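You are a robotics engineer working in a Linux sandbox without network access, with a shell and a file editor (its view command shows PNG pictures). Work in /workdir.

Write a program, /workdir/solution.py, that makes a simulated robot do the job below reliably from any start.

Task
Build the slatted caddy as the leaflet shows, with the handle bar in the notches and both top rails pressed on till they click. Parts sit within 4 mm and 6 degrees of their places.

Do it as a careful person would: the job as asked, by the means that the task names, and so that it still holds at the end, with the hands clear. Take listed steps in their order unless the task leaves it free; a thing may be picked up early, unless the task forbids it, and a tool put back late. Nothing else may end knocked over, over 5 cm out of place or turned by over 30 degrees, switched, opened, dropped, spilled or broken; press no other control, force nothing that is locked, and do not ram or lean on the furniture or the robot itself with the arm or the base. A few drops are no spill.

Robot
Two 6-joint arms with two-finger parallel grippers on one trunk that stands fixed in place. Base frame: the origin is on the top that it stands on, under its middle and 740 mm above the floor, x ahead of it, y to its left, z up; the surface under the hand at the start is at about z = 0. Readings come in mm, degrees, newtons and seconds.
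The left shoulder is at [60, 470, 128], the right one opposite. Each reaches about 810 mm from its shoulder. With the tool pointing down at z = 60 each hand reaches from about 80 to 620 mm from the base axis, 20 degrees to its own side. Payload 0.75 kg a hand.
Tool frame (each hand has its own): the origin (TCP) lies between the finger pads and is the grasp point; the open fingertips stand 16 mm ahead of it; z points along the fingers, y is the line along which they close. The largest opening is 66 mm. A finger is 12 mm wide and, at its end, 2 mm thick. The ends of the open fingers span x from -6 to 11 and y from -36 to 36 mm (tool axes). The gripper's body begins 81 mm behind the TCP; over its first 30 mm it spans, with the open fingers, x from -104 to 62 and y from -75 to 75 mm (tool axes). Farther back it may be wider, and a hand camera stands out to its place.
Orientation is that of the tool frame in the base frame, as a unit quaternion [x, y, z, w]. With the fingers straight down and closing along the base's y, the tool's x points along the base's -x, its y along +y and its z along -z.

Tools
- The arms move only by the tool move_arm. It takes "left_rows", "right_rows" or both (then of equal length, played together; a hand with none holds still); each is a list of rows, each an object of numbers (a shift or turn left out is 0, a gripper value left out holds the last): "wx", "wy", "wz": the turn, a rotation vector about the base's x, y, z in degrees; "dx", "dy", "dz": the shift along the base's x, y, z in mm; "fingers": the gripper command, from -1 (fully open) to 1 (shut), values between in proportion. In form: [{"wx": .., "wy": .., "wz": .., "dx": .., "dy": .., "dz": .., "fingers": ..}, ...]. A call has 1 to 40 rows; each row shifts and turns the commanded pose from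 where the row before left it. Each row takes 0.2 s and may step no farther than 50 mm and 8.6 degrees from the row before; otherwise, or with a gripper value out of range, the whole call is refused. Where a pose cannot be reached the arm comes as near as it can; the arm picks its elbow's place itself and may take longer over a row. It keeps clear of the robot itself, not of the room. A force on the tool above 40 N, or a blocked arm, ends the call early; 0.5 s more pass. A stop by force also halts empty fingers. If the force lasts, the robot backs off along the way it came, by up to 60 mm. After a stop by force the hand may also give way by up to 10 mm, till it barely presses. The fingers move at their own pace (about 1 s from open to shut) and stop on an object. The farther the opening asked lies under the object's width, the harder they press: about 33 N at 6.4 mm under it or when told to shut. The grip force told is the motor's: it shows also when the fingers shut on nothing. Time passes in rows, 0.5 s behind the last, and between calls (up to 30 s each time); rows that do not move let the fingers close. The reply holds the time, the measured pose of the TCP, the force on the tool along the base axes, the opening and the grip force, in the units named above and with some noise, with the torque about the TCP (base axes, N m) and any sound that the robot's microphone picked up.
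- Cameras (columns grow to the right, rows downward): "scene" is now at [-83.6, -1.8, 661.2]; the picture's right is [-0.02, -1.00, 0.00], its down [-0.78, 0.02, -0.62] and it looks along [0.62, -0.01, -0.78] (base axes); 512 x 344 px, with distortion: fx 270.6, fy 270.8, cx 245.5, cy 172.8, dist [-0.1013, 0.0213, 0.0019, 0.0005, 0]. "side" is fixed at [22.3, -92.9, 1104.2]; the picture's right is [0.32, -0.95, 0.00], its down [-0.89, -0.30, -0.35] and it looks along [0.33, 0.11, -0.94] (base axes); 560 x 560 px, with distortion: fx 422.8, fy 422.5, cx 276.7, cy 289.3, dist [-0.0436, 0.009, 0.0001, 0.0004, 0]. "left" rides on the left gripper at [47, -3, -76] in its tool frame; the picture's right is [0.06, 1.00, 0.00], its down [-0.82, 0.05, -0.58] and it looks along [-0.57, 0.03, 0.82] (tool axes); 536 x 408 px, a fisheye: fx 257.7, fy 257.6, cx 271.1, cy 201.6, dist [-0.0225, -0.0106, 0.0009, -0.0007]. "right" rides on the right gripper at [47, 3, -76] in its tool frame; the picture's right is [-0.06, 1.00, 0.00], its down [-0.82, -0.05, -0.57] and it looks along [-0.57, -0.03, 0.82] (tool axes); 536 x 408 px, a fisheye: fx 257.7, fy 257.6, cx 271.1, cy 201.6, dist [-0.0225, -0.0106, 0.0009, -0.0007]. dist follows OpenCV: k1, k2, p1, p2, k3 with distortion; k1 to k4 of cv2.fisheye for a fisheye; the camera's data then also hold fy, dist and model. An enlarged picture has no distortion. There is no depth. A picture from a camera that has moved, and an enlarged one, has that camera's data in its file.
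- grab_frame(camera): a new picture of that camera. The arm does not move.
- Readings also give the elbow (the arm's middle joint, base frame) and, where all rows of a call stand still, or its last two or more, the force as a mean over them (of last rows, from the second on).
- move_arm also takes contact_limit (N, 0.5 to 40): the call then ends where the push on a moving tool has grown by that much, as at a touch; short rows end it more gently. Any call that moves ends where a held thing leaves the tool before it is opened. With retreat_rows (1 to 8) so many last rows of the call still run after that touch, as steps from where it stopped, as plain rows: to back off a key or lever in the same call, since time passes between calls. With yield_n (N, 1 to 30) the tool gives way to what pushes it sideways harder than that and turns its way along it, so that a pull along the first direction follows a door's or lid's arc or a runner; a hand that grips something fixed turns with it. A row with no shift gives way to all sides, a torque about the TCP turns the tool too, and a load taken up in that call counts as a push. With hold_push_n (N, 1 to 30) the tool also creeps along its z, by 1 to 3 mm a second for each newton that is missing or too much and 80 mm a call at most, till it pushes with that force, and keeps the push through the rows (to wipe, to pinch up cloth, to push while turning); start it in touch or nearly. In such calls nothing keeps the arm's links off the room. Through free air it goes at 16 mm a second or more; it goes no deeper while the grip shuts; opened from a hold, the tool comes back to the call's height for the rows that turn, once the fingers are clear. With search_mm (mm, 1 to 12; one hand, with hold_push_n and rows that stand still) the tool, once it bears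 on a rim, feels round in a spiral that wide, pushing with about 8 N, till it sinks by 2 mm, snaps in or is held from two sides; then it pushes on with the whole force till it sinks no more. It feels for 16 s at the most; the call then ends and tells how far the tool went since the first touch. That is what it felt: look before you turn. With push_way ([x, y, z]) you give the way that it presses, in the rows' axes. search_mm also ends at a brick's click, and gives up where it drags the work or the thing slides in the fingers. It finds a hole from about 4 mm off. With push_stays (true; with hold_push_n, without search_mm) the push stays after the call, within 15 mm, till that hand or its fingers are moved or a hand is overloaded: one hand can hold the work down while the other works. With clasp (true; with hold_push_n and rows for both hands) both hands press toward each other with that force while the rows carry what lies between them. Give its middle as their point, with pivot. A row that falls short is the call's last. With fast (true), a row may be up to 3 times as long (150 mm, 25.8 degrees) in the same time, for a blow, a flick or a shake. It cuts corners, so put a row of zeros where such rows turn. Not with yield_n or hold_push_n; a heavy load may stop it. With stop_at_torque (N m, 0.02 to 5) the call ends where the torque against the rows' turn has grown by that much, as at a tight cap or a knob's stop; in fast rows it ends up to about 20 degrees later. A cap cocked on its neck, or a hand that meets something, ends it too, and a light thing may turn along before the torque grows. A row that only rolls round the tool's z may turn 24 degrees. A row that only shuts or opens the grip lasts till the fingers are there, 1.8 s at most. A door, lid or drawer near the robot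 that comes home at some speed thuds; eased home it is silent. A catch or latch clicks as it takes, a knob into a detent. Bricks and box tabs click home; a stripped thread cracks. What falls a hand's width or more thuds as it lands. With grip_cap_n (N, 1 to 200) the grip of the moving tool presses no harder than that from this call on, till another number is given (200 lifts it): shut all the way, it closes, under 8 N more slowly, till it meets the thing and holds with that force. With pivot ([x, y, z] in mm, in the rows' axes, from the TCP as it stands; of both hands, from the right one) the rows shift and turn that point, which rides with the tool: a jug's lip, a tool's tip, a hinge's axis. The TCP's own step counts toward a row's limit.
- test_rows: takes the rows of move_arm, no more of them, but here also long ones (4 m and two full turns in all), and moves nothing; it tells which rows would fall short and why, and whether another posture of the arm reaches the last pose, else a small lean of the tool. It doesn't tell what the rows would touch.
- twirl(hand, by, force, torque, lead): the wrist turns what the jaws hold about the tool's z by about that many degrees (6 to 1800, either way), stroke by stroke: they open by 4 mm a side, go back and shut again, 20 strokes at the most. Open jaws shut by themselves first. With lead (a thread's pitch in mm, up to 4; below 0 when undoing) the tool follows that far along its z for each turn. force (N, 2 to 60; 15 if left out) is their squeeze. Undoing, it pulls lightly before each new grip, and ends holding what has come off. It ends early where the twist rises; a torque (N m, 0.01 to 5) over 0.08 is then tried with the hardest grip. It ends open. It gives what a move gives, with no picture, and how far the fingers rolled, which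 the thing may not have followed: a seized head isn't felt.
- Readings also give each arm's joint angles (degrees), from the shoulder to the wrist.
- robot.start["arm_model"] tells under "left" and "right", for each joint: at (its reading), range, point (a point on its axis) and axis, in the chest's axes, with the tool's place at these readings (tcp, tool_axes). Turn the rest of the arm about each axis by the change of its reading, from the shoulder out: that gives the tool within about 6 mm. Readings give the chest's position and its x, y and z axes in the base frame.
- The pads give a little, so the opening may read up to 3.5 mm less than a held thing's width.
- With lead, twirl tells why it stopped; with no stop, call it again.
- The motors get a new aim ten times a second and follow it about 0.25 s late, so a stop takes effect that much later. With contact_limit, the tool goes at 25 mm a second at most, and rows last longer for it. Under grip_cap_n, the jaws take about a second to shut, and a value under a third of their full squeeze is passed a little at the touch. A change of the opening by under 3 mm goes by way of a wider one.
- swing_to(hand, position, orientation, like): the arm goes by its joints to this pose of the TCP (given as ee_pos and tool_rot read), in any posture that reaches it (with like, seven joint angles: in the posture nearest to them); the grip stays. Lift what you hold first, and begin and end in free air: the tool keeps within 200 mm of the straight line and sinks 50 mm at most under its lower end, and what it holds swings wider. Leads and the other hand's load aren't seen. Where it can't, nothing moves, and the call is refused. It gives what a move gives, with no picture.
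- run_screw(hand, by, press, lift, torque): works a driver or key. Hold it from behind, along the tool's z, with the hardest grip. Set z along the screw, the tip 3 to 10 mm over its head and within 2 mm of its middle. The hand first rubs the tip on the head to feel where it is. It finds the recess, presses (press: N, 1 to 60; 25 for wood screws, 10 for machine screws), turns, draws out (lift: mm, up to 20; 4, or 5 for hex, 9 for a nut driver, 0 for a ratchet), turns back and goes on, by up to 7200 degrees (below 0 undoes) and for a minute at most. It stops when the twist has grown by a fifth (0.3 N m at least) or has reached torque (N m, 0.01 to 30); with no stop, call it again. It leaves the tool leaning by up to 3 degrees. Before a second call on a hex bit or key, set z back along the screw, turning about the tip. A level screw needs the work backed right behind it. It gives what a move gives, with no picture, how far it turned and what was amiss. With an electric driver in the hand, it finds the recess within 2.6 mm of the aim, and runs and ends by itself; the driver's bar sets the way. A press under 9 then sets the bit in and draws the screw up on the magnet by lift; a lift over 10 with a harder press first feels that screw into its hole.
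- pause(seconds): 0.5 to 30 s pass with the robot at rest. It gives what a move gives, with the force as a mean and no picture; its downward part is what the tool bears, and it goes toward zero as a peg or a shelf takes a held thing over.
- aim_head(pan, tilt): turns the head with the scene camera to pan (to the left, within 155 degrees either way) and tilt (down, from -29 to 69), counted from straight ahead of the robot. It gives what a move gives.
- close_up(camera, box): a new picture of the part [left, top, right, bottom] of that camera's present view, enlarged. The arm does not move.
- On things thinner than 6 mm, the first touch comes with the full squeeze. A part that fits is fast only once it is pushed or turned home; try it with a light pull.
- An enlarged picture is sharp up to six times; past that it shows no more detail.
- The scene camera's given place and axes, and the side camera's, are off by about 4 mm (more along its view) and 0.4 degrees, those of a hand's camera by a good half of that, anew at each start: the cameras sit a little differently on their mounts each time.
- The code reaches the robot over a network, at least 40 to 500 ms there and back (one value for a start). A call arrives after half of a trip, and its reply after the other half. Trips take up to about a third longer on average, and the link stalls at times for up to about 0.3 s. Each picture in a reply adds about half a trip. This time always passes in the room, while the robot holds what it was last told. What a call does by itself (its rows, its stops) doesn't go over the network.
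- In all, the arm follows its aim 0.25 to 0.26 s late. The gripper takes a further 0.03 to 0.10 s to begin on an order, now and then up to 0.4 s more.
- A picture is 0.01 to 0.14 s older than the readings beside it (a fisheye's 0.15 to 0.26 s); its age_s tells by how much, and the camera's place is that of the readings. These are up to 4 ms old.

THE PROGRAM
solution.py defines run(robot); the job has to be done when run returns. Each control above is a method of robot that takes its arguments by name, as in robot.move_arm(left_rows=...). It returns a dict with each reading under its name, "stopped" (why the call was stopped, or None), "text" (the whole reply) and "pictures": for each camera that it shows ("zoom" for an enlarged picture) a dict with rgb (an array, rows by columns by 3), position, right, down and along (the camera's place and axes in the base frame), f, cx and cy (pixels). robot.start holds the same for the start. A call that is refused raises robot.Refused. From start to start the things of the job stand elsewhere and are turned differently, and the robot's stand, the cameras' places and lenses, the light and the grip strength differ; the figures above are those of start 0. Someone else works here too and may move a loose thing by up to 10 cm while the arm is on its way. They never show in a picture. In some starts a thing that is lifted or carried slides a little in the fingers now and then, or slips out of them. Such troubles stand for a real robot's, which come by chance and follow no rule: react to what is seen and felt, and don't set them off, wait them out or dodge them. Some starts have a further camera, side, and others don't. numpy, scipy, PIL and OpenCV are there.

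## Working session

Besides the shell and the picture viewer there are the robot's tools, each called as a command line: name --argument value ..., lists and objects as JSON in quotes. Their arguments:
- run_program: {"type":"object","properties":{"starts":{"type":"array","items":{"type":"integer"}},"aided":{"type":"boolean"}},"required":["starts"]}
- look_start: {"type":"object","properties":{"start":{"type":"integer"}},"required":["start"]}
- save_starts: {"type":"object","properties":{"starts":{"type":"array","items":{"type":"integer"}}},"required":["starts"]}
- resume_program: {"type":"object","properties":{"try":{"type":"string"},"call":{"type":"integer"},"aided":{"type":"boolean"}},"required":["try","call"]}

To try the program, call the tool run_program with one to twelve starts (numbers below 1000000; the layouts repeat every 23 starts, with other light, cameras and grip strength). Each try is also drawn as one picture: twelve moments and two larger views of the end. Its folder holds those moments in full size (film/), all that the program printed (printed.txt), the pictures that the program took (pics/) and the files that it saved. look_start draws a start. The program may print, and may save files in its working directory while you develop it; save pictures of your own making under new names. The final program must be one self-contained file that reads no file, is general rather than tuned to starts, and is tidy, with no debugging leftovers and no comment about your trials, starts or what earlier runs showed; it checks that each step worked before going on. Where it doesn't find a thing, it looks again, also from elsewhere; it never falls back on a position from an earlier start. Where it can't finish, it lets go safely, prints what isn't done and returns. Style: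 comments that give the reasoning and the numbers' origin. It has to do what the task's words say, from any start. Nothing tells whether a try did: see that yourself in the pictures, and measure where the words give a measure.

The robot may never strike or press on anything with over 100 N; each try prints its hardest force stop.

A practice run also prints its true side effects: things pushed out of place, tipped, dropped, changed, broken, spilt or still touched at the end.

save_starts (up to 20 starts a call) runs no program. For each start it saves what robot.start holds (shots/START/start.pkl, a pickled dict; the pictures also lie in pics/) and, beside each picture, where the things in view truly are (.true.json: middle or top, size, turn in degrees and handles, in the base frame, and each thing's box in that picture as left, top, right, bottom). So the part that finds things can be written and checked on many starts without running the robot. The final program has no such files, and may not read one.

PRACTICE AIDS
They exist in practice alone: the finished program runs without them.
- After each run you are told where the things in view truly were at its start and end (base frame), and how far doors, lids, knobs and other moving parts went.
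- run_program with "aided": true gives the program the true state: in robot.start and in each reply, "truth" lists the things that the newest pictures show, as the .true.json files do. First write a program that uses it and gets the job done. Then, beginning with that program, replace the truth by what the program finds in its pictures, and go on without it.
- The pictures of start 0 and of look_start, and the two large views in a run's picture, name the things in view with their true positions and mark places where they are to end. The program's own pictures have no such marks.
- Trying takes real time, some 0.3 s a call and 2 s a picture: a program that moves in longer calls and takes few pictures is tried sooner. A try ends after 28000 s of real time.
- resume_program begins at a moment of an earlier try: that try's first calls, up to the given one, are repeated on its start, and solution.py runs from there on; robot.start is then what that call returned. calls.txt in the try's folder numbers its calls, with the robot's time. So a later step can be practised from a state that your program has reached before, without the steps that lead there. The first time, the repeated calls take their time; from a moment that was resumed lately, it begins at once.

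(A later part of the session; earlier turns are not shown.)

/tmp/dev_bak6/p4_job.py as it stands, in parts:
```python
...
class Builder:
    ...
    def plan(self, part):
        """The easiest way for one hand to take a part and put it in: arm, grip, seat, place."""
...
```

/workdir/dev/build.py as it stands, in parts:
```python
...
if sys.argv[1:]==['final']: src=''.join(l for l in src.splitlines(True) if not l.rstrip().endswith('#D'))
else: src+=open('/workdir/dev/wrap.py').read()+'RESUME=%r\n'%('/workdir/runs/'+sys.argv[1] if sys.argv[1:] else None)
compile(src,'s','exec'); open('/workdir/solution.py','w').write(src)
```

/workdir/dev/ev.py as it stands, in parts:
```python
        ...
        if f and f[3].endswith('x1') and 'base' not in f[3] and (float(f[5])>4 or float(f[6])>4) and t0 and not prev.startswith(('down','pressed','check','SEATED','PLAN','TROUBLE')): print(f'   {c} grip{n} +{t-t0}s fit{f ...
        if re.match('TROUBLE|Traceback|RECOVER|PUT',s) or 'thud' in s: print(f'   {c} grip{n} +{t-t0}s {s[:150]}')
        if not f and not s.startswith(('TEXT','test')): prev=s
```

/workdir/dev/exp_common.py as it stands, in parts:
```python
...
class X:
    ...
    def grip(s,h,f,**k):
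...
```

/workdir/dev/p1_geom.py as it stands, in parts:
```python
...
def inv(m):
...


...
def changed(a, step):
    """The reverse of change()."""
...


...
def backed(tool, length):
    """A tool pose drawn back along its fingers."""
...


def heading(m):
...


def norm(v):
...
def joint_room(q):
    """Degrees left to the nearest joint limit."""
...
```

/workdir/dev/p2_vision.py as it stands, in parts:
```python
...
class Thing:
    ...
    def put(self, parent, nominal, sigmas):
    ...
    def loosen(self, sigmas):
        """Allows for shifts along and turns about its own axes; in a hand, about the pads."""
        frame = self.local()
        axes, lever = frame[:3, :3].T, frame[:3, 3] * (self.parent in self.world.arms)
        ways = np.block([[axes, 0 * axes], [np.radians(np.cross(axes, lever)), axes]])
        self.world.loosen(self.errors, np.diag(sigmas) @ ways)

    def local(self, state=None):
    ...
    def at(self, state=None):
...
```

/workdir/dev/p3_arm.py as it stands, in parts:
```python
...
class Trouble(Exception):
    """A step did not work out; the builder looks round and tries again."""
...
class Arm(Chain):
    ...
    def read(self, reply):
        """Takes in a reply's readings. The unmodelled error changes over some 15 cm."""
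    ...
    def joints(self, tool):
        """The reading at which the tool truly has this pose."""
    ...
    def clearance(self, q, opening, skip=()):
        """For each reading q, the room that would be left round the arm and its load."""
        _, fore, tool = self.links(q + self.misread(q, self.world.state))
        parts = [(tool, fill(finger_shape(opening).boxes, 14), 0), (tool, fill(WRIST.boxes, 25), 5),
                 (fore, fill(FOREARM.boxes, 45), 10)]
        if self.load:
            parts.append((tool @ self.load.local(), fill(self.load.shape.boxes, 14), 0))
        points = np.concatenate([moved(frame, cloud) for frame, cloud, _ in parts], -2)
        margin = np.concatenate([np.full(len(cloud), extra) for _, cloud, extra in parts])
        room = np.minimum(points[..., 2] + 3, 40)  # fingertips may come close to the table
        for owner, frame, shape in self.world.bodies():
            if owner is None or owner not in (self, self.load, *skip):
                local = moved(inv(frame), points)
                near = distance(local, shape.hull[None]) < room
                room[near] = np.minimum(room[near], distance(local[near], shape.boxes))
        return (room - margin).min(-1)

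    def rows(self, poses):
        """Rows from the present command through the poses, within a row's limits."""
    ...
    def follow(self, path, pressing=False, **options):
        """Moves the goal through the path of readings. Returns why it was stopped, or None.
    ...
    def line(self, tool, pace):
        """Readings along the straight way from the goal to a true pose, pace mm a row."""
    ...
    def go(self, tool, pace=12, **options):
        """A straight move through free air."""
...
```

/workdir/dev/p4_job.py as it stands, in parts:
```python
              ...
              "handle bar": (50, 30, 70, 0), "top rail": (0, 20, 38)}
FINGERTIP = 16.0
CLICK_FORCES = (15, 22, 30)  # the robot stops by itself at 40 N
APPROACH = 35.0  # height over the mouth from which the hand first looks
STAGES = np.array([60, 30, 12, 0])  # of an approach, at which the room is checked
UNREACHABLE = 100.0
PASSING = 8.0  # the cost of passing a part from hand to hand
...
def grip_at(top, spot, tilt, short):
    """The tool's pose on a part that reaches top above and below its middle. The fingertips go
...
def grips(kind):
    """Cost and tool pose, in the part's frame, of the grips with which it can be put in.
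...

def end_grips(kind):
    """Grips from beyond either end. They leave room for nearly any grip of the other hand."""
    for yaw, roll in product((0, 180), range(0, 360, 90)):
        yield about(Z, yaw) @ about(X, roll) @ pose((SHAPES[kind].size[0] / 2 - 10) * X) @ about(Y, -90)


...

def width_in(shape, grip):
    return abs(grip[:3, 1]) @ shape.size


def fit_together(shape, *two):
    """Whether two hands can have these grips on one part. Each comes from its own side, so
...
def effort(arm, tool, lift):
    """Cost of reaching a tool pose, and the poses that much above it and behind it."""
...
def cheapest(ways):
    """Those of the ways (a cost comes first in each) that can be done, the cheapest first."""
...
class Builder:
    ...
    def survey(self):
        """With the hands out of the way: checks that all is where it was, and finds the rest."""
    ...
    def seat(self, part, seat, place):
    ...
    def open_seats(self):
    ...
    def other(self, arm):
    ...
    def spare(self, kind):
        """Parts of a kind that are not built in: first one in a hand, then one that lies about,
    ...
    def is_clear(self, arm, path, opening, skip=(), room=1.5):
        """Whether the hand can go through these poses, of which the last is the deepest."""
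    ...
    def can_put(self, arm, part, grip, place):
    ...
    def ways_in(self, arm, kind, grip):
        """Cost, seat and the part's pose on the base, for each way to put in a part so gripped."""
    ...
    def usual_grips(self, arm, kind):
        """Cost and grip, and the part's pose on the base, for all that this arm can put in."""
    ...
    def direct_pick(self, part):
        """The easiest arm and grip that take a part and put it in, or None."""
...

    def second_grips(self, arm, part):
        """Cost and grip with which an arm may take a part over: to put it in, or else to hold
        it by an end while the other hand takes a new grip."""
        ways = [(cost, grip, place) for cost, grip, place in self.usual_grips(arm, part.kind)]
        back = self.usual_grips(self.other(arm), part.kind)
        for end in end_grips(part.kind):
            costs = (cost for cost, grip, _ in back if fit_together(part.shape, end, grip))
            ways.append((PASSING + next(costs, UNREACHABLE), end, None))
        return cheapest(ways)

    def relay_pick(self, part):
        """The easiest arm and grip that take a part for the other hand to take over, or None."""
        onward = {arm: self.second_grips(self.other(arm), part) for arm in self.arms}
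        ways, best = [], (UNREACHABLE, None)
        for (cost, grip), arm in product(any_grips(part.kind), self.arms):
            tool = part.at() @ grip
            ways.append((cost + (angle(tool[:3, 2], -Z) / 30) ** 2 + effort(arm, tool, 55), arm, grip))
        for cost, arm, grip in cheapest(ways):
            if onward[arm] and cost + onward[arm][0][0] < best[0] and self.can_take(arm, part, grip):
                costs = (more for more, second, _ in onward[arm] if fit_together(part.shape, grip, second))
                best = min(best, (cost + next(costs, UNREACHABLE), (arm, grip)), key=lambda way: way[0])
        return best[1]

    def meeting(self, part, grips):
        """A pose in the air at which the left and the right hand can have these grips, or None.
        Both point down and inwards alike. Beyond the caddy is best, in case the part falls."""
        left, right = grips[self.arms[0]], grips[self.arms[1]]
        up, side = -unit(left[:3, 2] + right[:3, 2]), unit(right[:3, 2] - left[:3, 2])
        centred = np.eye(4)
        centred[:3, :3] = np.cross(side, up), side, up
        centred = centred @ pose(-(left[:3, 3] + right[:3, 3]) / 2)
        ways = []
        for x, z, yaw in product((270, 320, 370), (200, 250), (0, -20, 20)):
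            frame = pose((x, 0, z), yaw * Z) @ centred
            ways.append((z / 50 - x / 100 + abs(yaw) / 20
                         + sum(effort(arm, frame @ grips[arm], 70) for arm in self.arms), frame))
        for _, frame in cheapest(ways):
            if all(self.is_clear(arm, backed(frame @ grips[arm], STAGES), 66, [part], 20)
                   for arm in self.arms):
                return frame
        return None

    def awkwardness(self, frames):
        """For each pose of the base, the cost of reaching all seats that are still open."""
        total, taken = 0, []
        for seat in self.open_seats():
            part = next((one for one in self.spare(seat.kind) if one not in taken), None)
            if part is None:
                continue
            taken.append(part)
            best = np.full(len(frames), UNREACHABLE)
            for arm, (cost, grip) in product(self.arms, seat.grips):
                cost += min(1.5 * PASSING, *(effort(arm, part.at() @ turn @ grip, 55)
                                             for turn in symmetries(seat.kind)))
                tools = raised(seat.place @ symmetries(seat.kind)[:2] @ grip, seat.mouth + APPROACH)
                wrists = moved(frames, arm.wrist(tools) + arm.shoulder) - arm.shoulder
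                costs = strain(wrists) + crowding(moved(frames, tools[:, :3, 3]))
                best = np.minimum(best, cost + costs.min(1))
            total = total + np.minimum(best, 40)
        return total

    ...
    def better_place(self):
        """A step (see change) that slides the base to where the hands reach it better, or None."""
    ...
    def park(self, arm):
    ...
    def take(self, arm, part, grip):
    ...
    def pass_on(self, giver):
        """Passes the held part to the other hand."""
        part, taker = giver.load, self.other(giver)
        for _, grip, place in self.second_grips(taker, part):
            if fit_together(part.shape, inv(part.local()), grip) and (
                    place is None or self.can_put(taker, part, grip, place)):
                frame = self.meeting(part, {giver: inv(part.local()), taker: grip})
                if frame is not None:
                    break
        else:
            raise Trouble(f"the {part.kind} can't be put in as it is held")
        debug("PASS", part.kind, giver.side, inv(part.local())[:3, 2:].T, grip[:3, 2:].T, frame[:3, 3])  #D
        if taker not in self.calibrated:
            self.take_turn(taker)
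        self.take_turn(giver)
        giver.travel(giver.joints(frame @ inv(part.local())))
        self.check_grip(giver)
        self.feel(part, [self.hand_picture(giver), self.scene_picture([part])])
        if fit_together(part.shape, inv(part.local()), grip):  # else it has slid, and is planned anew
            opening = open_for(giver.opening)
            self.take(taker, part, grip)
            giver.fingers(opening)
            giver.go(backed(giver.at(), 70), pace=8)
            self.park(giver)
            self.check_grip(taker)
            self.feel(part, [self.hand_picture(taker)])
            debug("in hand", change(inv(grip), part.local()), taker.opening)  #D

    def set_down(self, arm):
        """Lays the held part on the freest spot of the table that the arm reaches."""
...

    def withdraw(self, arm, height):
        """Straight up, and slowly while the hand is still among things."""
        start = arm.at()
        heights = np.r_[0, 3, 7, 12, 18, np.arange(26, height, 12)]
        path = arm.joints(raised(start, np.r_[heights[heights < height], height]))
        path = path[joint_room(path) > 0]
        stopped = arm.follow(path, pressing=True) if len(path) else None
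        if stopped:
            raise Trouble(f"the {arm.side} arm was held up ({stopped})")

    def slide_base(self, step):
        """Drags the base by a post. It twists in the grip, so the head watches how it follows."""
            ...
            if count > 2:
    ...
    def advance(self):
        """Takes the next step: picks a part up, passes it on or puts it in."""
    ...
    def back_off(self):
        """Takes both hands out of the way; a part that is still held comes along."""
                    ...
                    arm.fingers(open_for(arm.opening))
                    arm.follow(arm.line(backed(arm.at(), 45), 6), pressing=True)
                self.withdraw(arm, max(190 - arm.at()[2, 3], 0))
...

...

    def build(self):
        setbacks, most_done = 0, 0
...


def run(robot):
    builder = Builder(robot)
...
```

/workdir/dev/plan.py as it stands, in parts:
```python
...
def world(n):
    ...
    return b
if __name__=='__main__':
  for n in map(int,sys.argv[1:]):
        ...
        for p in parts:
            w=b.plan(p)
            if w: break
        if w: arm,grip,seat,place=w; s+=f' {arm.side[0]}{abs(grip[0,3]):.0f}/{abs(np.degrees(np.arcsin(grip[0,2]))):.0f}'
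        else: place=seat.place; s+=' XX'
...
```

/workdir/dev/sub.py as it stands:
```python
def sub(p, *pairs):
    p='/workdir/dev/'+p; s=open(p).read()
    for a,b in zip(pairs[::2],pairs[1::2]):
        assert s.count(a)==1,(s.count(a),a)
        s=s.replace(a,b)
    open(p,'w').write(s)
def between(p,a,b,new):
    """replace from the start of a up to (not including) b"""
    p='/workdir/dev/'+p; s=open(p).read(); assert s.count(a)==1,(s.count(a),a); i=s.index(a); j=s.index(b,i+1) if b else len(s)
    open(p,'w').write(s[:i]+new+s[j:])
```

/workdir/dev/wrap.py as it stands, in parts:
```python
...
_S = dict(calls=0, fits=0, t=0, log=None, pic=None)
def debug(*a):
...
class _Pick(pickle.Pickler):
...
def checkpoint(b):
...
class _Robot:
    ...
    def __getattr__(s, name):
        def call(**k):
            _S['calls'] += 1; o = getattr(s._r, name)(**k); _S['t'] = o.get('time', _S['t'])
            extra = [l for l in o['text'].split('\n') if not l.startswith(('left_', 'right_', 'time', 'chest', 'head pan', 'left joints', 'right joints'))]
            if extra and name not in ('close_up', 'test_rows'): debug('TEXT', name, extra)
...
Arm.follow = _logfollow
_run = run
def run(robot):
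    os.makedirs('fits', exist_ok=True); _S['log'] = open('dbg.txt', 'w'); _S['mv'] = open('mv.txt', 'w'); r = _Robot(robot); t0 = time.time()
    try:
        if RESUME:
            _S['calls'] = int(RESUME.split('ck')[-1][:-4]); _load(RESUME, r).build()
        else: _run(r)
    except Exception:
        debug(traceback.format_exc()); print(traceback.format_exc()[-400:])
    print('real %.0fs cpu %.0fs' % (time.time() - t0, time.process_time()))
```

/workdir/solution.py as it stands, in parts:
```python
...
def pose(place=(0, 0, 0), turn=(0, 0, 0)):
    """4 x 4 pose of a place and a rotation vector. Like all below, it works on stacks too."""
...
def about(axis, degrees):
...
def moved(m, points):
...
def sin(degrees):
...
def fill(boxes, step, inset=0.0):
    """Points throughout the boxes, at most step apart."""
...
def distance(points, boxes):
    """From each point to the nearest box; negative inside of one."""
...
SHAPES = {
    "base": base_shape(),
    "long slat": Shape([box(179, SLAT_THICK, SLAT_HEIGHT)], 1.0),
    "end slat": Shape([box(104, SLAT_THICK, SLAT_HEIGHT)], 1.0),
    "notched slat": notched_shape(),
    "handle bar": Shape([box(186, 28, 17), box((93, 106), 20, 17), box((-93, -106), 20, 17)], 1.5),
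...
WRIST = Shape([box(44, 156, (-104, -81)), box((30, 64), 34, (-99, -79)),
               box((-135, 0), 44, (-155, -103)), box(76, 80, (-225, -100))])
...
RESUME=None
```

```bash
cd /workdir; cat > /tmp/e.py <<'E'
exec(open('/workdir/dev/sub.py').read())
sub('p2_vision.py','''        """Allows for shifts along and turns about its own axes; in a hand, about the pads."""
        frame = self.local()
        axes, lever = frame[:3, :3].T, frame[:3, 3] * (self.parent in self.world.arms)
''','''        """Allows for shifts along and turns about its own axes; in a hand, the tool's."""
        frame, held = self.local(), self.parent in self.world.arms
        axes, lever = (np.eye(3), frame[:3, 3]) if held else (frame[:3, :3].T, np.zeros(3))
''')
between('p4_job.py','    def withdraw(','    def slide_base(','''    def withdraw(self, arm, length, way=raised):
        """Straight up or back as far as the arm gets, and slowly while it is among things."""
        lengths = np.r_[0, 3, 7, 12, 18, np.arange(26, length, 12)]
        path = arm.joints(way(arm.at(), np.r_[lengths[lengths < length], length]))
        path = path[joint_room(path) > 0]
        stopped = arm.follow(path, pressing=True) if len(path) else None
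        if stopped:
            raise Trouble(f"the {arm.side} arm was held up ({stopped})")

''')
sub('p4_job.py','arm.follow(arm.line(backed(arm.at(), 45), 6), pressing=True)','self.withdraw(arm, 45, backed)',
'giver.go(backed(giver.at(), 70), pace=8)','self.withdraw(giver, 70, backed)')
sub('wrap.py','''            _S['calls'] += 1; o = getattr(s._r, name)(**k); _S['t'] = o.get('time', _S['t'])
''','''            D = _S.get('drop')
            if D and name == 'move_arm' and D[0] + '_rows' in k:
                key = D[0] + '_rows'; rows = k[key]; i = max(int((D[1] - _S['t']) / 0.2), 0)
                if 'fingers' in rows[0]: _S['drop'] = None
                elif i < len(rows) - 2:
                    _S['drop'] = None; rows = [dict(r) for r in rows[:i + 4]]; rows[i]['fingers'] = max(1 - (D[2] + 5) / 33, -1)
                    _S['calls'] += 2; s._r.move_arm(**{key: rows}); o = s._r.move_arm(**{key: [{'fingers': 1}]}); o['stopped'] = 'induced drop'; _S['t'] = o['time']; debug('INDUCED', _S['t'] - D[3], o[D[0] + '_ee_pos']); return o
            _S['calls'] += 1; o = getattr(s._r, name)(**k); _S['t'] = o.get('time', _S['t'])
''',
'_run = run\n','''Thing.last_place = None; Builder.slides = 3
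_take = Builder.take; _rng = []
def _droptake(b, arm, part, grip):
    first = part.parent not in b.arms; _take(b, arm, part, grip)
    if not _rng: _rng.append(np.random.default_rng(int(abs(b.robot.start['pictures']['scene']['position'][0]) * 1000) + _S['calls']))
    if first and not getattr(part, 'dropped', 0) and _rng[0].random() < DROPS:
        part.dropped = 1; _S['drop'] = (arm.side, _S['t'] + _rng[0].uniform(1.0, 10), arm.opening, _S['t'])
Builder.take = _droptake
_ff = Builder.find_fallen
def _logff(b, part):
    _Pick(open(f"ff{_S['calls']}.pkl", 'wb')).dump((b, part)); _ff(b, part)
    debug('TRUTH', [(t['name'], t['centre'], t.get('yaw')) for t in _S.get('truth', []) if t['name'].split()[-1] == part.kind.split()[-1] and part.last_place is not None and norm(np.array(t['centre'][:2]) - (part.at()[:2, 3] if part.known else part.last_place[:2])) < (30 if part.known else 150)])
Builder.find_fallen = _logff
_run = run
''')
sub('build.py',"+'RESUME=%r\\n'%","+'DROPS=%s\\n'%__import__('os').environ.get('DROPS',0)+'RESUME=%r\\n'%")
sub('ev.py',"TROUBLE|Traceback|RECOVER|PUT","TROUBLE|Traceback|RECOVER|PASS|INDUCED|TRUTH")
sub('plan.py','''            w=b.plan(p)
            if w: break
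        if w: arm,grip,seat,place=w; s+=''','''            w=b.direct_pick(p)
            if w: break
        if not w and parts:
            t1=time.time(); w2=b.relay_pick(parts[0]); s+=f' [relay {w2 and (w2[0].side,w2[1][:3,2:].T)} {time.time()-t1:.0f}s]'
        if w: arm,grip=w; _,seat,place=b.ways_in(arm,p.kind,grip)[0]; s+=''')
E
python /tmp/e.py; cat dev/build.py; python dev/build.py 018_start34/ck145.pkl; (python dev/plan.py 22 9 & python dev/plan.py 11 0; wait)
```

```text
import glob, sys
src=''.join(open(f).read() for f in sorted(glob.glob('/workdir/dev/p[0-9]_*.py')))
if sys.argv[1:]==['final']: src=''.join(l for l in src.splitlines(True) if not l.rstrip().endswith('#D'))
else: src+=open('/workdir/dev/wrap.py').read()+'DROPS=%s\n'%__import__('os').environ.get('DROPS',0)+'RESUME=%r\n'%('/workdir/runs/'+sys.argv[1] if sys.argv[1:] else None)
compile(src,'s','exec'); open('/workdir/solution.py','w').write(src)
11 [358.  -3.] 0 awk 108 >[-132.    12.    -7.5] 10 8s | l35/0 l35/0 r0/0 r0/12 l35/0 l35/6 r22/0 r22/6 l50/0 r0/0 r20/6 11s
22 [ 255. -113.] 9 awk 49 >[-24.  60. -15.] 20 8s | l35/0 [relay ('right', array([[-0.34,  0.  , -0.94],
       [39.49, -0.  , 12.5 ]])) 2s] XX r0/0 r0/0 l35/0 r5/24 r22/6 r22/0 l50/6 r20/6 r0/0 13s
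0 [249.  59.] 142 awk 34 >[-24. -48.  15.] 8 8s | l35/0 l35/0 r0/6 r0/0 l35/0 l35/6 r22/0 r22/6 l50/6 r0/6 r0/6 11s
9 [248. -36.] 173 awk 28 >[-12.   0. -15.] 21 8s | l35/0 [relay None 2s] XX r0/0 r0/0 l35/0 l48/12 r22/0 r22/0 l50/0 r0/6 r0/0 13s
```

run_program --starts '[9,22]'

```text
start 9: the program ran to its end; ended at 1378 s after 498 calls; force stops 0; side effects: none; picture: runs/020_start9/film.png
truly, at the start (base frame, mm): caddy base middle [248.0, -36.0, 59.0], turned 173.0 degrees; long side slat middle [151.0, 160.0, 31.0], turned -53.0 degrees; plain end slat middle [359.0, -230.0, 31.0], turned -82.0 degrees; long side slat middle [192.0, 191.0, 31.0], turned -53.0 degrees; plain end slat middle [307.0, -237.0, 31.0], turned -82.0 degrees; long side slat middle [234.0, 222.0, 31.0], turned -53.0 degrees; notched end slat middle [256.0, -244.0, 31.0], turned -82.0 degrees; long side slat middle [275.0, 253.0, 31.0], turned -53.0 degrees; notched end slat middle [204.0, -251.0, 31.0], turned -82.0 degrees; handle bar middle [477.0, 315.0, 9.0], turned -24.0 degrees; top rail middle [382.0, -372.0, 8.0], turned -89.0 degrees; top rail middle [234.0, -500.0, 8.0], turned -23.0 degrees; leaflet middle [539.0, -72.0, 133.0], turned -86.0 degrees; slat holder middle [213.0, 206.0, 10.0], turned -53.0 degrees; slat holder middle [282.0, -240.0, 10.0], turned -82.0 degrees
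truly, at the end (base frame, mm): caddy base middle [248.0, -36.0, 59.0], turned 173.0 degrees; long side slat middle [151.0, 160.0, 31.0], turned -53.0 degrees; plain end slat middle [360.0, -230.0, 31.0], turned -82.0 degrees; long side slat middle [192.0, 191.0, 31.0], turned -53.0 degrees; plain end slat middle [242.0, -235.0, 76.0], turned -129.0 degrees; long side slat middle [234.0, 222.0, 31.0], turned -53.0 degrees; notched end slat middle [257.0, -244.0, 31.0], turned -82.0 degrees; long side slat middle [275.0, 253.0, 31.0], turned -53.0 degrees; notched end slat middle [205.0, -251.0, 31.0], turned -82.0 degrees; handle bar middle [477.0, 315.0, 9.0], turned -24.0 degrees; top rail middle [382.0, -372.0, 8.0], turned -89.0 degrees; top rail middle [234.0, -500.0, 8.0], turned -23.0 degrees; slat holder middle [213.0, 206.0, 10.0], turned -53.0 degrees; slat holder middle [283.0, -240.0, 10.0], turned -82.0 degrees; leaflet middle [539.0, -72.0, 133.0], turned -86.0 degrees
Setback: the base is not where it was.
Setback: the left arm was held up (None).
Setback: the long holder is not where it was.
Setback: the long slat is not where it was.
Setback: the long holder is not where it was.
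Setback: the long holder is not where it was.
real 1693s cpu 810s

start 22: the program ran to its end; ended at 897 s after 370 calls; force stops 0; side effects: none; picture: runs/020_start22/film.png
truly, at the start (base frame, mm): caddy base middle [255.0, -113.0, 59.0], turned 9.0 degrees; long side slat middle [204.0, 137.0, 31.0], turned -94.0 degrees; plain end slat middle [298.0, -285.0, 31.0], turned -84.0 degrees; long side slat middle [256.0, 133.0, 31.0], turned -94.0 degrees; plain end slat middle [247.0, -290.0, 31.0], turned -84.0 degrees; long side slat middle [307.0, 129.0, 31.0], turned -94.0 degrees; notched end slat middle [195.0, -295.0, 31.0], turned -84.0 degrees; long side slat middle [359.0, 125.0, 31.0], turned -94.0 degrees; notched end slat middle [143.0, -300.0, 31.0], turned -84.0 degrees; handle bar middle [490.0, 180.0, 9.0], turned -86.0 degrees; top rail middle [457.0, -415.0, 8.0], turned 96.0 degrees; top rail middle [239.0, -433.0, 8.0], turned -104.0 degrees; slat holder middle [281.0, 131.0, 10.0], turned -94.0 degrees; slat holder middle [221.0, -292.0, 10.0], turned -84.0 degrees; leaflet middle [602.0, -159.0, 133.0], turned -91.0 degrees
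truly, at the end (base frame, mm): caddy base middle [309.0, -112.0, 59.0], turned 8.0 degrees; long side slat middle [204.0, 137.0, 31.0], turned -94.0 degrees; plain end slat middle [452.0, -268.0, 23.0], turned 25.0 degrees; long side slat middle [256.0, 133.0, 31.0], turned -94.0 degrees; plain end slat middle [247.0, -290.0, 31.0], turned -84.0 degrees; long side slat middle [307.0, 129.0, 31.0], turned -94.0 degrees; notched end slat middle [195.0, -295.0, 31.0], turned -84.0 degrees; long side slat middle [359.0, 125.0, 31.0], turned -94.0 degrees; notched end slat middle [143.0, -300.0, 31.0], turned -84.0 degrees; handle bar middle [490.0, 180.0, 9.0], turned -86.0 degrees; top rail middle [457.0, -415.0, 8.0], turned 96.0 degrees; top rail middle [239.0, -433.0, 8.0], turned -104.0 degrees; slat holder middle [281.0, 131.0, 10.0], turned -94.0 degrees; slat holder middle [221.0, -292.0, 10.0], turned -84.0 degrees; leaflet middle [602.0, -159.0, 133.0], turned -91.0 degrees
Setback: the left arm was held up (None).
Setback: the base is not where it was.
Setback: the base is not where it was.
Setback: the long slat is not where it was.
Setback: the long holder is not where it was.
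Setback: the long holder is not where it was.
Setback: the long holder is not where it was.
real 997s cpu 466s
```

```bash
cd /workdir; tail -2 solution.py; cat > /tmp/e.py <<'E'
exec(open('/workdir/dev/sub.py').read())
sub('wrap.py',"        if RESUME:\n","        if RESUME:\n            assert robot.start['time'] > 1, 'resume build used on a fresh start'\n")
E
python /tmp/e.py; python dev/build.py 018_start34/ck145.pkl; sed -n 143,147p runs/018_start34/calls.txt | cut -c1-120
```

```text
DROPS=0
RESUME='/workdir/runs/018_start34/ck145.pkl'
143 292.2 s move_arm
144 292.4 s close_up
145 298.9 s move_arm
146 300.0 s move_arm
147 306.5 s move_arm
```

resume_program --try "018_start34" --call 145

```text
start 34: the program ran to its end; ended at 350 s after 26 calls; force stops 0; side effects: caddy end is still touched; picture: runs/021_start34/film.png
truly, at the start (base frame, mm): caddy base middle [358.0, -3.0, 59.0], turned 0.0 degrees; long side slat middle [109.0, 215.0, 31.0], turned -99.0 degrees; plain end slat middle [373.0, -157.0, 31.0], turned -91.0 degrees; long side slat middle [161.0, 207.0, 31.0], turned -99.0 degrees; plain end slat middle [321.0, -156.0, 31.0], turned -91.0 degrees; long side slat middle [212.0, 199.0, 31.0], turned -99.0 degrees; notched end slat middle [269.0, -155.0, 31.0], turned -91.0 degrees; long side slat middle [263.0, 191.0, 31.0], turned -99.0 degrees; notched end slat middle [217.0, -155.0, 31.0], turned -91.0 degrees; handle bar middle [360.0, 323.0, 9.0], turned 81.0 degrees; top rail middle [379.0, -297.0, 8.0], turned -97.0 degrees; top rail middle [371.0, -388.0, 8.0], turned -102.0 degrees; slat holder middle [295.0, -156.0, 10.0], turned -91.0 degrees; slat holder middle [186.0, 203.0, 10.0], turned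 -99.0 degrees; leaflet middle [624.0, 112.0, 133.0], turned -90.0 degrees
truly, at the end (base frame, mm): caddy base middle [240.0, 11.0, 59.0], turned -8.0 degrees; long side slat middle [249.0, 72.0, 39.0], turned 172.0 degrees; plain end slat middle [436.0, -148.0, 6.0], turned -64.0 degrees; long side slat middle [231.0, -51.0, 39.0], turned 172.0 degrees; plain end slat middle [140.0, 27.0, 39.0], turned -98.0 degrees; long side slat middle [212.0, 199.0, 31.0], turned -99.0 degrees; notched end slat middle [269.0, -155.0, 31.0], turned -91.0 degrees; long side slat middle [263.0, 191.0, 31.0], turned -99.0 degrees; notched end slat middle [217.0, -155.0, 31.0], turned -91.0 degrees; handle bar middle [360.0, 323.0, 9.0], turned 81.0 degrees; top rail middle [379.0, -297.0, 8.0], turned -97.0 degrees; top rail middle [371.0, -388.0, 8.0], turned -102.0 degrees; slat holder middle [295.0, -156.0, 10.0], turned -91.0 degrees; leaflet middle [624.0, 112.0, 133.0], turned -90.0 degrees
^^^^
  File "solution.py", line 1606, in pick
    self.take(arm, part, grip)
    ~~~~~~~~~^^^^^^^^^^^^^^^^^
  File "solution.py", line 1921, in _droptake
    if not _rng: _rng.append(np.random.default_rng(int(abs(b.robot.start['pictures']['scene']['position'][0]) * 1000) + _S['calls']))
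                                                           ~~~~~~~~~~~~~~~~~~~~~~~~~^^^^^^^^^
KeyError: 'scene'

real 31s cpu 11s
```

```bash
cd /workdir; sed -i "s/abs(b.robot.start\['pictures'\]\['scene'\]\['position'\]\[0\]) \* 1000/abs(arm.q[0]) * 1e4/" dev/wrap.py; python dev/build.py 018_start34/ck145.pkl; cut -c1-220 runs/021_start34/dbg.txt | head -50
```

```text
[152 312s]    fit1 scene basex4 0.98 d=0.1/0.0
[152 312s]    fit2 scene long slatx1 1.00 d=0.0/0.0
[152 312s] SEATED long slat [-0.6 -0.5 -0.2 -0.1  0.1  0. ] 1.0
[152 312s]    fit3 scene long slatx1 0.95 d=0.0/0.0
[152 312s] SEATED long slat [-0.6 -0.4 -0.3  0.4 -0.1 -0. ] 0.9461527085008935
[152 312s]    fit4 scene end slatx1 1.00 d=0.2/0.1
[152 312s] SEATED end slat [-0.3 -0.3 -0.7  0.4  0.   0.2] 1.0
[153 312s]    fit5 scene long slatx2 1.00 d=0.9/0.1
[153 312s]    fit6 scene long slatx1 1.00 d=0.3/0.1
[153 312s]    fit7 scene long slatx1 1.00 d=0.2/0.1
[154 312s]    fit8 scene notched slatx2 1.00 d=1.1/0.3
[154 312s]    fit9 scene notched slatx1 1.00 d=0.4/0.1
[154 312s]    fit10 scene notched slatx1 1.00 d=0.3/0.1
[155 312s]    fit11 scene top railx1 1.00 d=0.1/0.0
[156 312s]    fit12 scene top railx1 1.00 d=0.1/0.0
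[157 312s]    fit13 scene handle barx1 0.99 d=0.2/0.0
[158 312s] fallen [[ 431. -147.  297.    0.   91.]
 [ 422. -145.  117.   -1.   58.]
 [ 417. -143.  119.   -2.   87.]
 [ 425. -148.  110.   10.   90.]
 [ 418. -146.  293.   -6.  123.]] [ 6.8 18.  23.  15.3 22.7] [7950. 7124. 7074. 6844. 6776.]
[159 312s]    fit14 scene end slatx1 1.00 d=0.0/0.0
[159 312s]    fit15 scene end slatx1 1.00 d=3.1/0.5
[159 312s] RECOVER found end slat [ 432.9 -147.6    4.2] [-0.  1. -0.] 1.0
[159 312s] TRUTH []
[159 312s] survey [('leaflet', [520.0, 108.0, -0.0], 0), ('base', [233.0, 11.0, 1.0], -8), ('long holder', [180.0, 203.0, -0.0], 81), ('end holder', [291.0, -156.0, -1.0], -90), ('end slat', [433.0, -148.0, 4.0], -63), (
[159 312s] checkpoint
[159 312s] PLAN pick end slat right [38.7 13.8 -0. ] [-0.3 -0.9  0. ] [-0.1  0.3 -0.9]
[162 335s]    fit16 right end slatx1 0.99 d=2.1/0.7
[164 337s]    fit17 right end slatx1 0.99 d=0.4/0.1
[170 348s] grip miss [-0.6  0.1  2.4 -0.1 -0.2 -0.1] [0.1 0.3 0.6]
[171 350s] opening 44.0 [-0.7 -0.6  1. ]
[171 350s] Traceback (most recent call last):
  File "solution.py", line 1936, in run
    _S['calls'] = int(RESUME.split('ck')[-1][:-4]); _load(RESUME, r).build()
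                                                    ~~~~~~~~~~~~~~~~~~~~~~^^
  File "solution.py", line 1846, in build
    self.advance()
    ~~~~~~~~~~~~^^
  File "solution.py", line 1814, in advance
    return self.pick(way[0], part, way[1])
           ~~~~~~~~~^^^^^^^^^^^^^^^^^^^^^^
  File "solution.py", line 1606, in pick
    self.take(arm, part, grip)
    ~~~~~~~~~^^^^^^^^^^^^^^^^^
  File "solution.py", line 1921, in _droptake
    if not _rng: _rng.append(np.random.default_rng(int(abs(b.robot.start['pictures']['scene']['position'][0]) * 1000) + _S['calls']))
                                                           ~~~~~~~~~~~~~~~~~~~~~~~~~^^^^^^^^^
KeyError: 'scene'
```

resume_program --try "018_start34" --call 145

```text
start 34: the program ran to its end; ended at 8108 s after 3752 calls; force stops 0; side effects: none; picture: runs/022_start34/film.png
truly, at the start (base frame, mm): caddy base middle [358.0, -3.0, 59.0], turned 0.0 degrees; long side slat middle [109.0, 215.0, 31.0], turned -99.0 degrees; plain end slat middle [373.0, -157.0, 31.0], turned -91.0 degrees; long side slat middle [161.0, 207.0, 31.0], turned -99.0 degrees; plain end slat middle [321.0, -156.0, 31.0], turned -91.0 degrees; long side slat middle [212.0, 199.0, 31.0], turned -99.0 degrees; notched end slat middle [269.0, -155.0, 31.0], turned -91.0 degrees; long side slat middle [263.0, 191.0, 31.0], turned -99.0 degrees; notched end slat middle [217.0, -155.0, 31.0], turned -91.0 degrees; handle bar middle [360.0, 323.0, 9.0], turned 81.0 degrees; top rail middle [379.0, -297.0, 8.0], turned -97.0 degrees; top rail middle [371.0, -388.0, 8.0], turned -102.0 degrees; slat holder middle [295.0, -156.0, 10.0], turned -91.0 degrees; slat holder middle [186.0, 203.0, 10.0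], turned -99.0 degrees; leaflet middle [624.0, 112.0, 133.0], turned -90.0 degrees
truly, at the end (base frame, mm): caddy base middle [240.0, 11.0, 59.0], turned -8.0 degrees; long side slat middle [249.0, 72.0, 39.0], turned 172.0 degrees; plain end slat middle [339.0, -4.0, 39.0], turned 82.0 degrees; long side slat middle [231.0, -51.0, 39.0], turned 172.0 degrees; plain end slat middle [141.0, 27.0, 39.0], turned -98.0 degrees; long side slat middle [250.0, 72.0, 84.0], turned 172.0 degrees; notched end slat middle [339.0, -4.0, 84.0], turned -99.0 degrees; long side slat middle [232.0, -51.0, 84.0], turned 172.0 degrees; notched end slat middle [141.0, 25.0, 84.0], turned -99.0 degrees; handle bar middle [241.0, 11.0, 97.0], turned 172.0 degrees; top rail middle [342.0, -4.0, 114.0], turned -8.0 degrees; top rail middle [138.0, 26.0, 114.0], turned -8.0 degrees
real 6209s cpu 354s
```

```bash
cd /workdir; grep -c PASS runs/022_start34/dbg.txt; grep -E "PASS|PLAN|TROUBLE|in hand|opening" runs/022_start34/dbg.txt | cut -c1-170 | awk 'NR<=14'; echo ...; grep -E "PASS|PLAN|TROUBLE|in hand|opening" runs/022_start34/dbg.txt | cut -c1-150 | tail -42 | head -16; grep -A12 -m1 PASS runs/022_start34/dbg.txt | cut -c1-150
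```

```text
204
[159 316s] PLAN pick end slat right [-18.  12.  -0.] [ 0. -1.  0.] [-0.  0. -1.]
[169 349s] opening 44.0 [-0.4  0.2  2.4]
[171 352s] in hand [-0.2 -0.  -1.2  0.1  0.6 -0. ] 44.0
[171 352s] PASS end slat right [[ -0.   -1.    0. ]
[187 395s] opening 11.2 [-1.3  1.6 -0.1]
[192 407s] in hand [ 0.3 -0.5 -0.6  0.7  0.3  0. ] 11.2
[192 407s] PASS end slat left [[-1.   0.  -0. ]
[204 439s] opening 10.7 [-1.4 -2.1 -0.1]
[209 451s] in hand [-1.4  0.   0.6 -0.  -0.2  0.1] 10.7
[209 451s] PASS end slat right [[ 0.2  0.  -1. ]
[219 470s] opening 10.9 [-1.8  2.  -0.1]
[224 482s] in hand [-1.  -0.2  0.7  0.  -0.3 -0. ] 10.9
[224 482s] PASS end slat left [[-1.   0.   0. ]
[235 502s] opening 11.0 [-1.  -1.3 -0.1]
...
[3595 7499s] in hand [-1.1 -0.  -0.3 -0.   0.1  0.1] 11.4
[3596 7499s] PLAN put notched slat right [-100.     0.    83.5] [80.5 25.6 78.9  2.1 74.2 -2. ]
[3614 7532s] PLAN pick notched slat right [22.   0.  12.5] [-0.1 -0.  -1. ] [ 0.   0.1 -1. ]
[3622 7548s] opening 11.5 [ 0.1 -0.5  1.9]
[3624 7551s] in hand [-0.5 -0.1  1.4  0.   0.3  0.4] 11.5
[3624 7551s] PASS notched slat right [[-0.1 -0.  -1. ]
[3638 7578s] opening 11.1 [ 0.5 -0.2  0.8]
[3643 7591s] in hand [ 0.2 -0.  -0.  -0.   0.6 -0. ] 11.1
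[3643 7591s] PASS notched slat left [[  1.    0.   -0. ]
[3655 7614s] opening 11.3 [ 0.2 -0.5  1.3]
[3660 7626s] in hand [ 0.2  0.1 -1.5 -0.   0.   0. ] 11.3
[3660 7626s] PLAN put notched slat right [100.    0.   83.5] [ 56.8  30.8  70.6   4.7  72.  -26.2]
[3677 7656s] PLAN pick handle bar left [50.   0.  10.5] [ 0. -0. -1.] [ 0.  0. -1.]
[3691 7690s] opening 27.3 [ 0.4 -0.3  4.2]
[3693 7693s] in hand [-0.5 -0.1  1.   0.   0.1 -0. ] 27.3
[3693 7693s] PASS handle bar left [[-0.  -0.  -1. ]
[171 352s] PASS end slat right [[ -0.   -1.    0. ]
 [-17.6  11.   -0. ]] [[-1.  0.  0.]
 [42.  0.  0.]] [370.   -4.6 187.5]
[175 368s]    fit19 right end slatx1 1.00 d=1.1/2.7
[175 368s]    fit20 scene end slatx1 0.50 d=0.0/0.0
[175 368s]    fit21 right end slatx1 1.00 d=1.2/3.0
[175 368s]    fit22 scene end slatx1 0.50 d=0.0/0.0
[179 382s]    fit23 left end slatx1 0.99 d=1.8/0.9
[181 384s]    fit24 left end slatx1 1.00 d=0.3/0.1
[186 394s] grip miss [ 0.1  0.3  0.3 -0.1 -0.1  0.5] [-2.2  2.2 -0.6]
[187 395s] opening 11.2 [-1.3  1.6 -0.1]
[192 407s]    fit25 left end slatx1 1.00 d=1.2/0.8
[192 407s] in hand [ 0.3 -0.5 -0.6  0.7  0.3  0. ] 11.2
```

```bash
cd /workdir; grep -c TROUBLE runs/022_start34/dbg.txt; rm -rf runs/022_start34/fits runs/022_start34/pics runs/020_*/fits runs/020_*/pics; cat > /tmp/e.py <<'E'
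exec(open('/workdir/dev/sub.py').read())
sub('p3_arm.py','        if self.load:\n            parts.append','        if self.load and self.load not in skip:\n            parts.append')
sub('p4_job.py','''            if all(self.is_clear(arm, backed(frame @ grips[arm], STAGES), 66, [part], 20)
                   for arm in self.arms):''','''            if all(self.is_clear(arm, backed(frame @ grips[arm], STAGES), 66, [] if arm.load else [part], 20)
                   for arm in self.arms):''')
between('p4_job.py','    def build(self):','def run(robot)','''    def add_part(self):
        """Three slides of the base, a pick and two passes are the most that a part should take."""
        count = len(self.open_seats())
        for _ in range(8):
            checkpoint(self)  #D
            self.advance()
            if len(self.open_seats()) < count:
                return
        raise Trouble(f"the {self.open_seats()[0].kind} gets no nearer to its place")

    def build(self):
        """After a setback it looks round and goes on; after several it puts down what it holds,
        to start afresh with that part."""
        setbacks, fewest = 0, len(self.seats)
        while setbacks < 8:
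            try:
                self.back_off()
                for arm in self.arms:
                    if arm.load and setbacks % 3 == 0:
                        self.set_down(arm)
                        self.park(arm)
                self.survey()
                if not self.open_seats():
                    return
                while self.open_seats():
                    self.add_part()
                    if len(self.open_seats()) < fewest:
                        setbacks, fewest = 0, len(self.open_seats())
            except Trouble as trouble:
                print(f"Setback: {trouble}.")
                debug("TROUBLE", trouble)  #D
                checkpoint(self)  #D
                setbacks += 1


''')
sub('p4_job.py','if arm.load and setbacks % 3 == 0:','if arm.load and setbacks in (3, 6):',
'inv(part.local())[:3, 2:].T, grip[:3, 2:].T','inv(part.local())[:3, 2:].T.ravel(), grip[:3, 2:].T.ravel()')
sub('wrap.py',"            D = _S.get('drop')\n","            if time.time() - _S['t0'] > LIMIT: raise SystemError('real time limit')\n            D = _S.get('drop')\n",
"r = _Robot(robot); t0 = time.time()","r = _Robot(robot); t0 = _S['t0'] = time.time()",
"print(traceback.format_exc()[-400:])","print(traceback.format_exc()[-200:])")
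sub('build.py',"+'DROPS=%s\\n'%","+'LIMIT=%s\\n'%__import__('os').environ.get('LIMIT',1800)+'DROPS=%s\\n'%")
E
python /tmp/e.py
cat > /tmp/p9.py <<'E'
exec(open('/workdir/dev/plan.py').read().split("if __name__")[0])
b=world(9); st=b.better_place(); b.base.put(None,changed(b.base.at(),st),np.zeros(6)); print(b.base.at()[:2,3],heading(b.base.at()))
p=b.spare('long slat')[0]; a,g=b.direct_pick(p); _,seat,place=b.ways_in(a,p.kind,g)[0]; b.seat(p,seat,place); print((b.base.at()@place)[:3,3])
p=b.spare('long slat')[0]
for a in b.arms:
    U=b.usual_grips(a,p.kind); print(a.side,len(U),[(round(c,1),g[0,3].round(),g[0,2].round(2),b.can_put(a,p,g,pl),round(float(effort(a,p.at()@g,55)),1)) for c,g,pl in U[:12]])
E
python /tmp/p9.py; df -h /workdir | tail -1
```

```text
0
[236. -36.] 158.0
[259.23  21.49  38.5 ]
left 0 []
right 112 [(np.float64(0.0), np.float64(35.0), np.float64(0.0), True, 100.0), (np.float64(0.0), np.float64(35.0), np.float64(0.0), True, 100.0), (np.float64(0.0), np.float64(-35.0), np.float64(0.0), True, 100.0), (np.float64(0.0), np.float64(-35.0), np.float64(0.0), True, 100.0), (np.float64(0.0), np.float64(35.0), np.float64(0.0), True, 100.0), (np.float64(0.0), np.float64(35.0), np.float64(0.0), True, 100.0), (np.float64(0.0), np.float64(-35.0), np.float64(-0.0), True, 100.0), (np.float64(0.0), np.float64(-35.0), np.float64(-0.0), True, 100.0), (np.float64(0.2), np.float64(35.0), np.float64(0.1), True, 100.0), (np.float64(0.2), np.float64(35.0), np.float64(0.1), True, 100.0), (np.float64(0.2), np.float64(-35.0), np.float64(-0.1), True, 100.0), (np.float64(0.2), np.float64(-35.0), np.float64(-0.1), True, 100.0)]
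/dev/vda        252G  2.8G   79G   4% /
```

```bash
cd /workdir; cat > /tmp/e.py <<'E'
exec(open('/workdir/dev/sub.py').read())
between('p4_job.py','def end_grips(kind):','def width_in(','''def side_grips(shape, spots, tilts):
    """Cost and tool pose of grips from all four long sides."""
    for roll, yaw, spot, tilt in product(range(0, 360, 90), (0, 180), spots, tilts):
        turn = about(X, roll) @ about(Z, yaw)
        grip = turn @ grip_at(abs(turn[:3, 2]) @ shape.size / 2, spot - 8 * sin(tilt), tilt, 2)
        if distance(moved(grip, fill(WRIST.boxes, 15)), shape.boxes).min() > 8:
            yield (spot / 50) ** 2 + (tilt / 25) ** 2, grip


def end_grips(shape):
    for yaw, roll in product((0, 180), range(0, 360, 90)):
        yield 2, about(Z, yaw) @ about(X, roll) @ pose((shape.size[0] / 2 - 10) * X) @ about(Y, -90)


def any_grips(kind):
    """For a part that can't be taken as usual."""
    shape = SHAPES[kind]
    far = shape.size[0] / 2 - (30 if kind == "handle bar" else 16)  # the bar's ends are narrower
    spots = HORNS if kind == "notched slat" else np.linspace(-far, far, 2 * int(far / 18) + 1)
    return [*side_grips(shape, spots, range(-60, 61, 20)), *end_grips(shape)]


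''')
between('p4_job.py','    def second_grips(','    def relay_pick(','''    def second_grips(self, arm, part, passes=2):
        """Like usual_grips, with added grips (and no pose) from which the part is passed on again."""
        ways = self.usual_grips(arm, part.kind)
        if passes:
            onward = self.second_grips(self.other(arm), part, passes - 1)
            for cost, grip in *end_grips(part.shape), *side_grips(part.shape, HORNS, [0]):
                costs = (more for more, second, _ in onward if fit_together(part.shape, grip, second))
                ways.append((cost + PASSING + next(costs, UNREACHABLE), grip, None))
        return cheapest(ways)

''')
sub('p4_job.py','FINGERTIP = 16.0\n','HORNS = (-31, 31)  # spots beside the notch; any part can be gripped there from any side\nFINGERTIP = 16.0\n',
'min(1.5 * PASSING,','min(2 * PASSING,','Three slides of the base, a pick and two passes','Three slides of the base, a pick and three passes','for _ in range(8):\n            checkpoint','for _ in range(9):\n            checkpoint')
E
python /tmp/e.py; (python dev/plan.py 22 & python dev/plan.py 9; wait) | cut -c1-250; DROPS=0.6 LIMIT=2000 python dev/build.py; tail -3 solution.py
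```

```text
9 [248. -36.] 173 awk 36 >[-48.  12. -15.] 21 9s | l35/0 l5/12 r0/0 r0/0 l35/0 l35/6 r22/0 r22/0 l50/0 r0/6 r0/0 12s
22 [ 255. -113.] 9 awk 61 >[-24.  60. -15.] 24 9s | l35/0 [relay ('right', array([[-0.34,  0.  , -0.94],
       [39.49, -0.  , 12.5 ]])) 4s] XX r0/0 r0/0 l35/0 r5/24 r22/6 r22/0 l50/6 r20/6 r0/0 16s
LIMIT=2000
DROPS=0.6
RESUME=None
```

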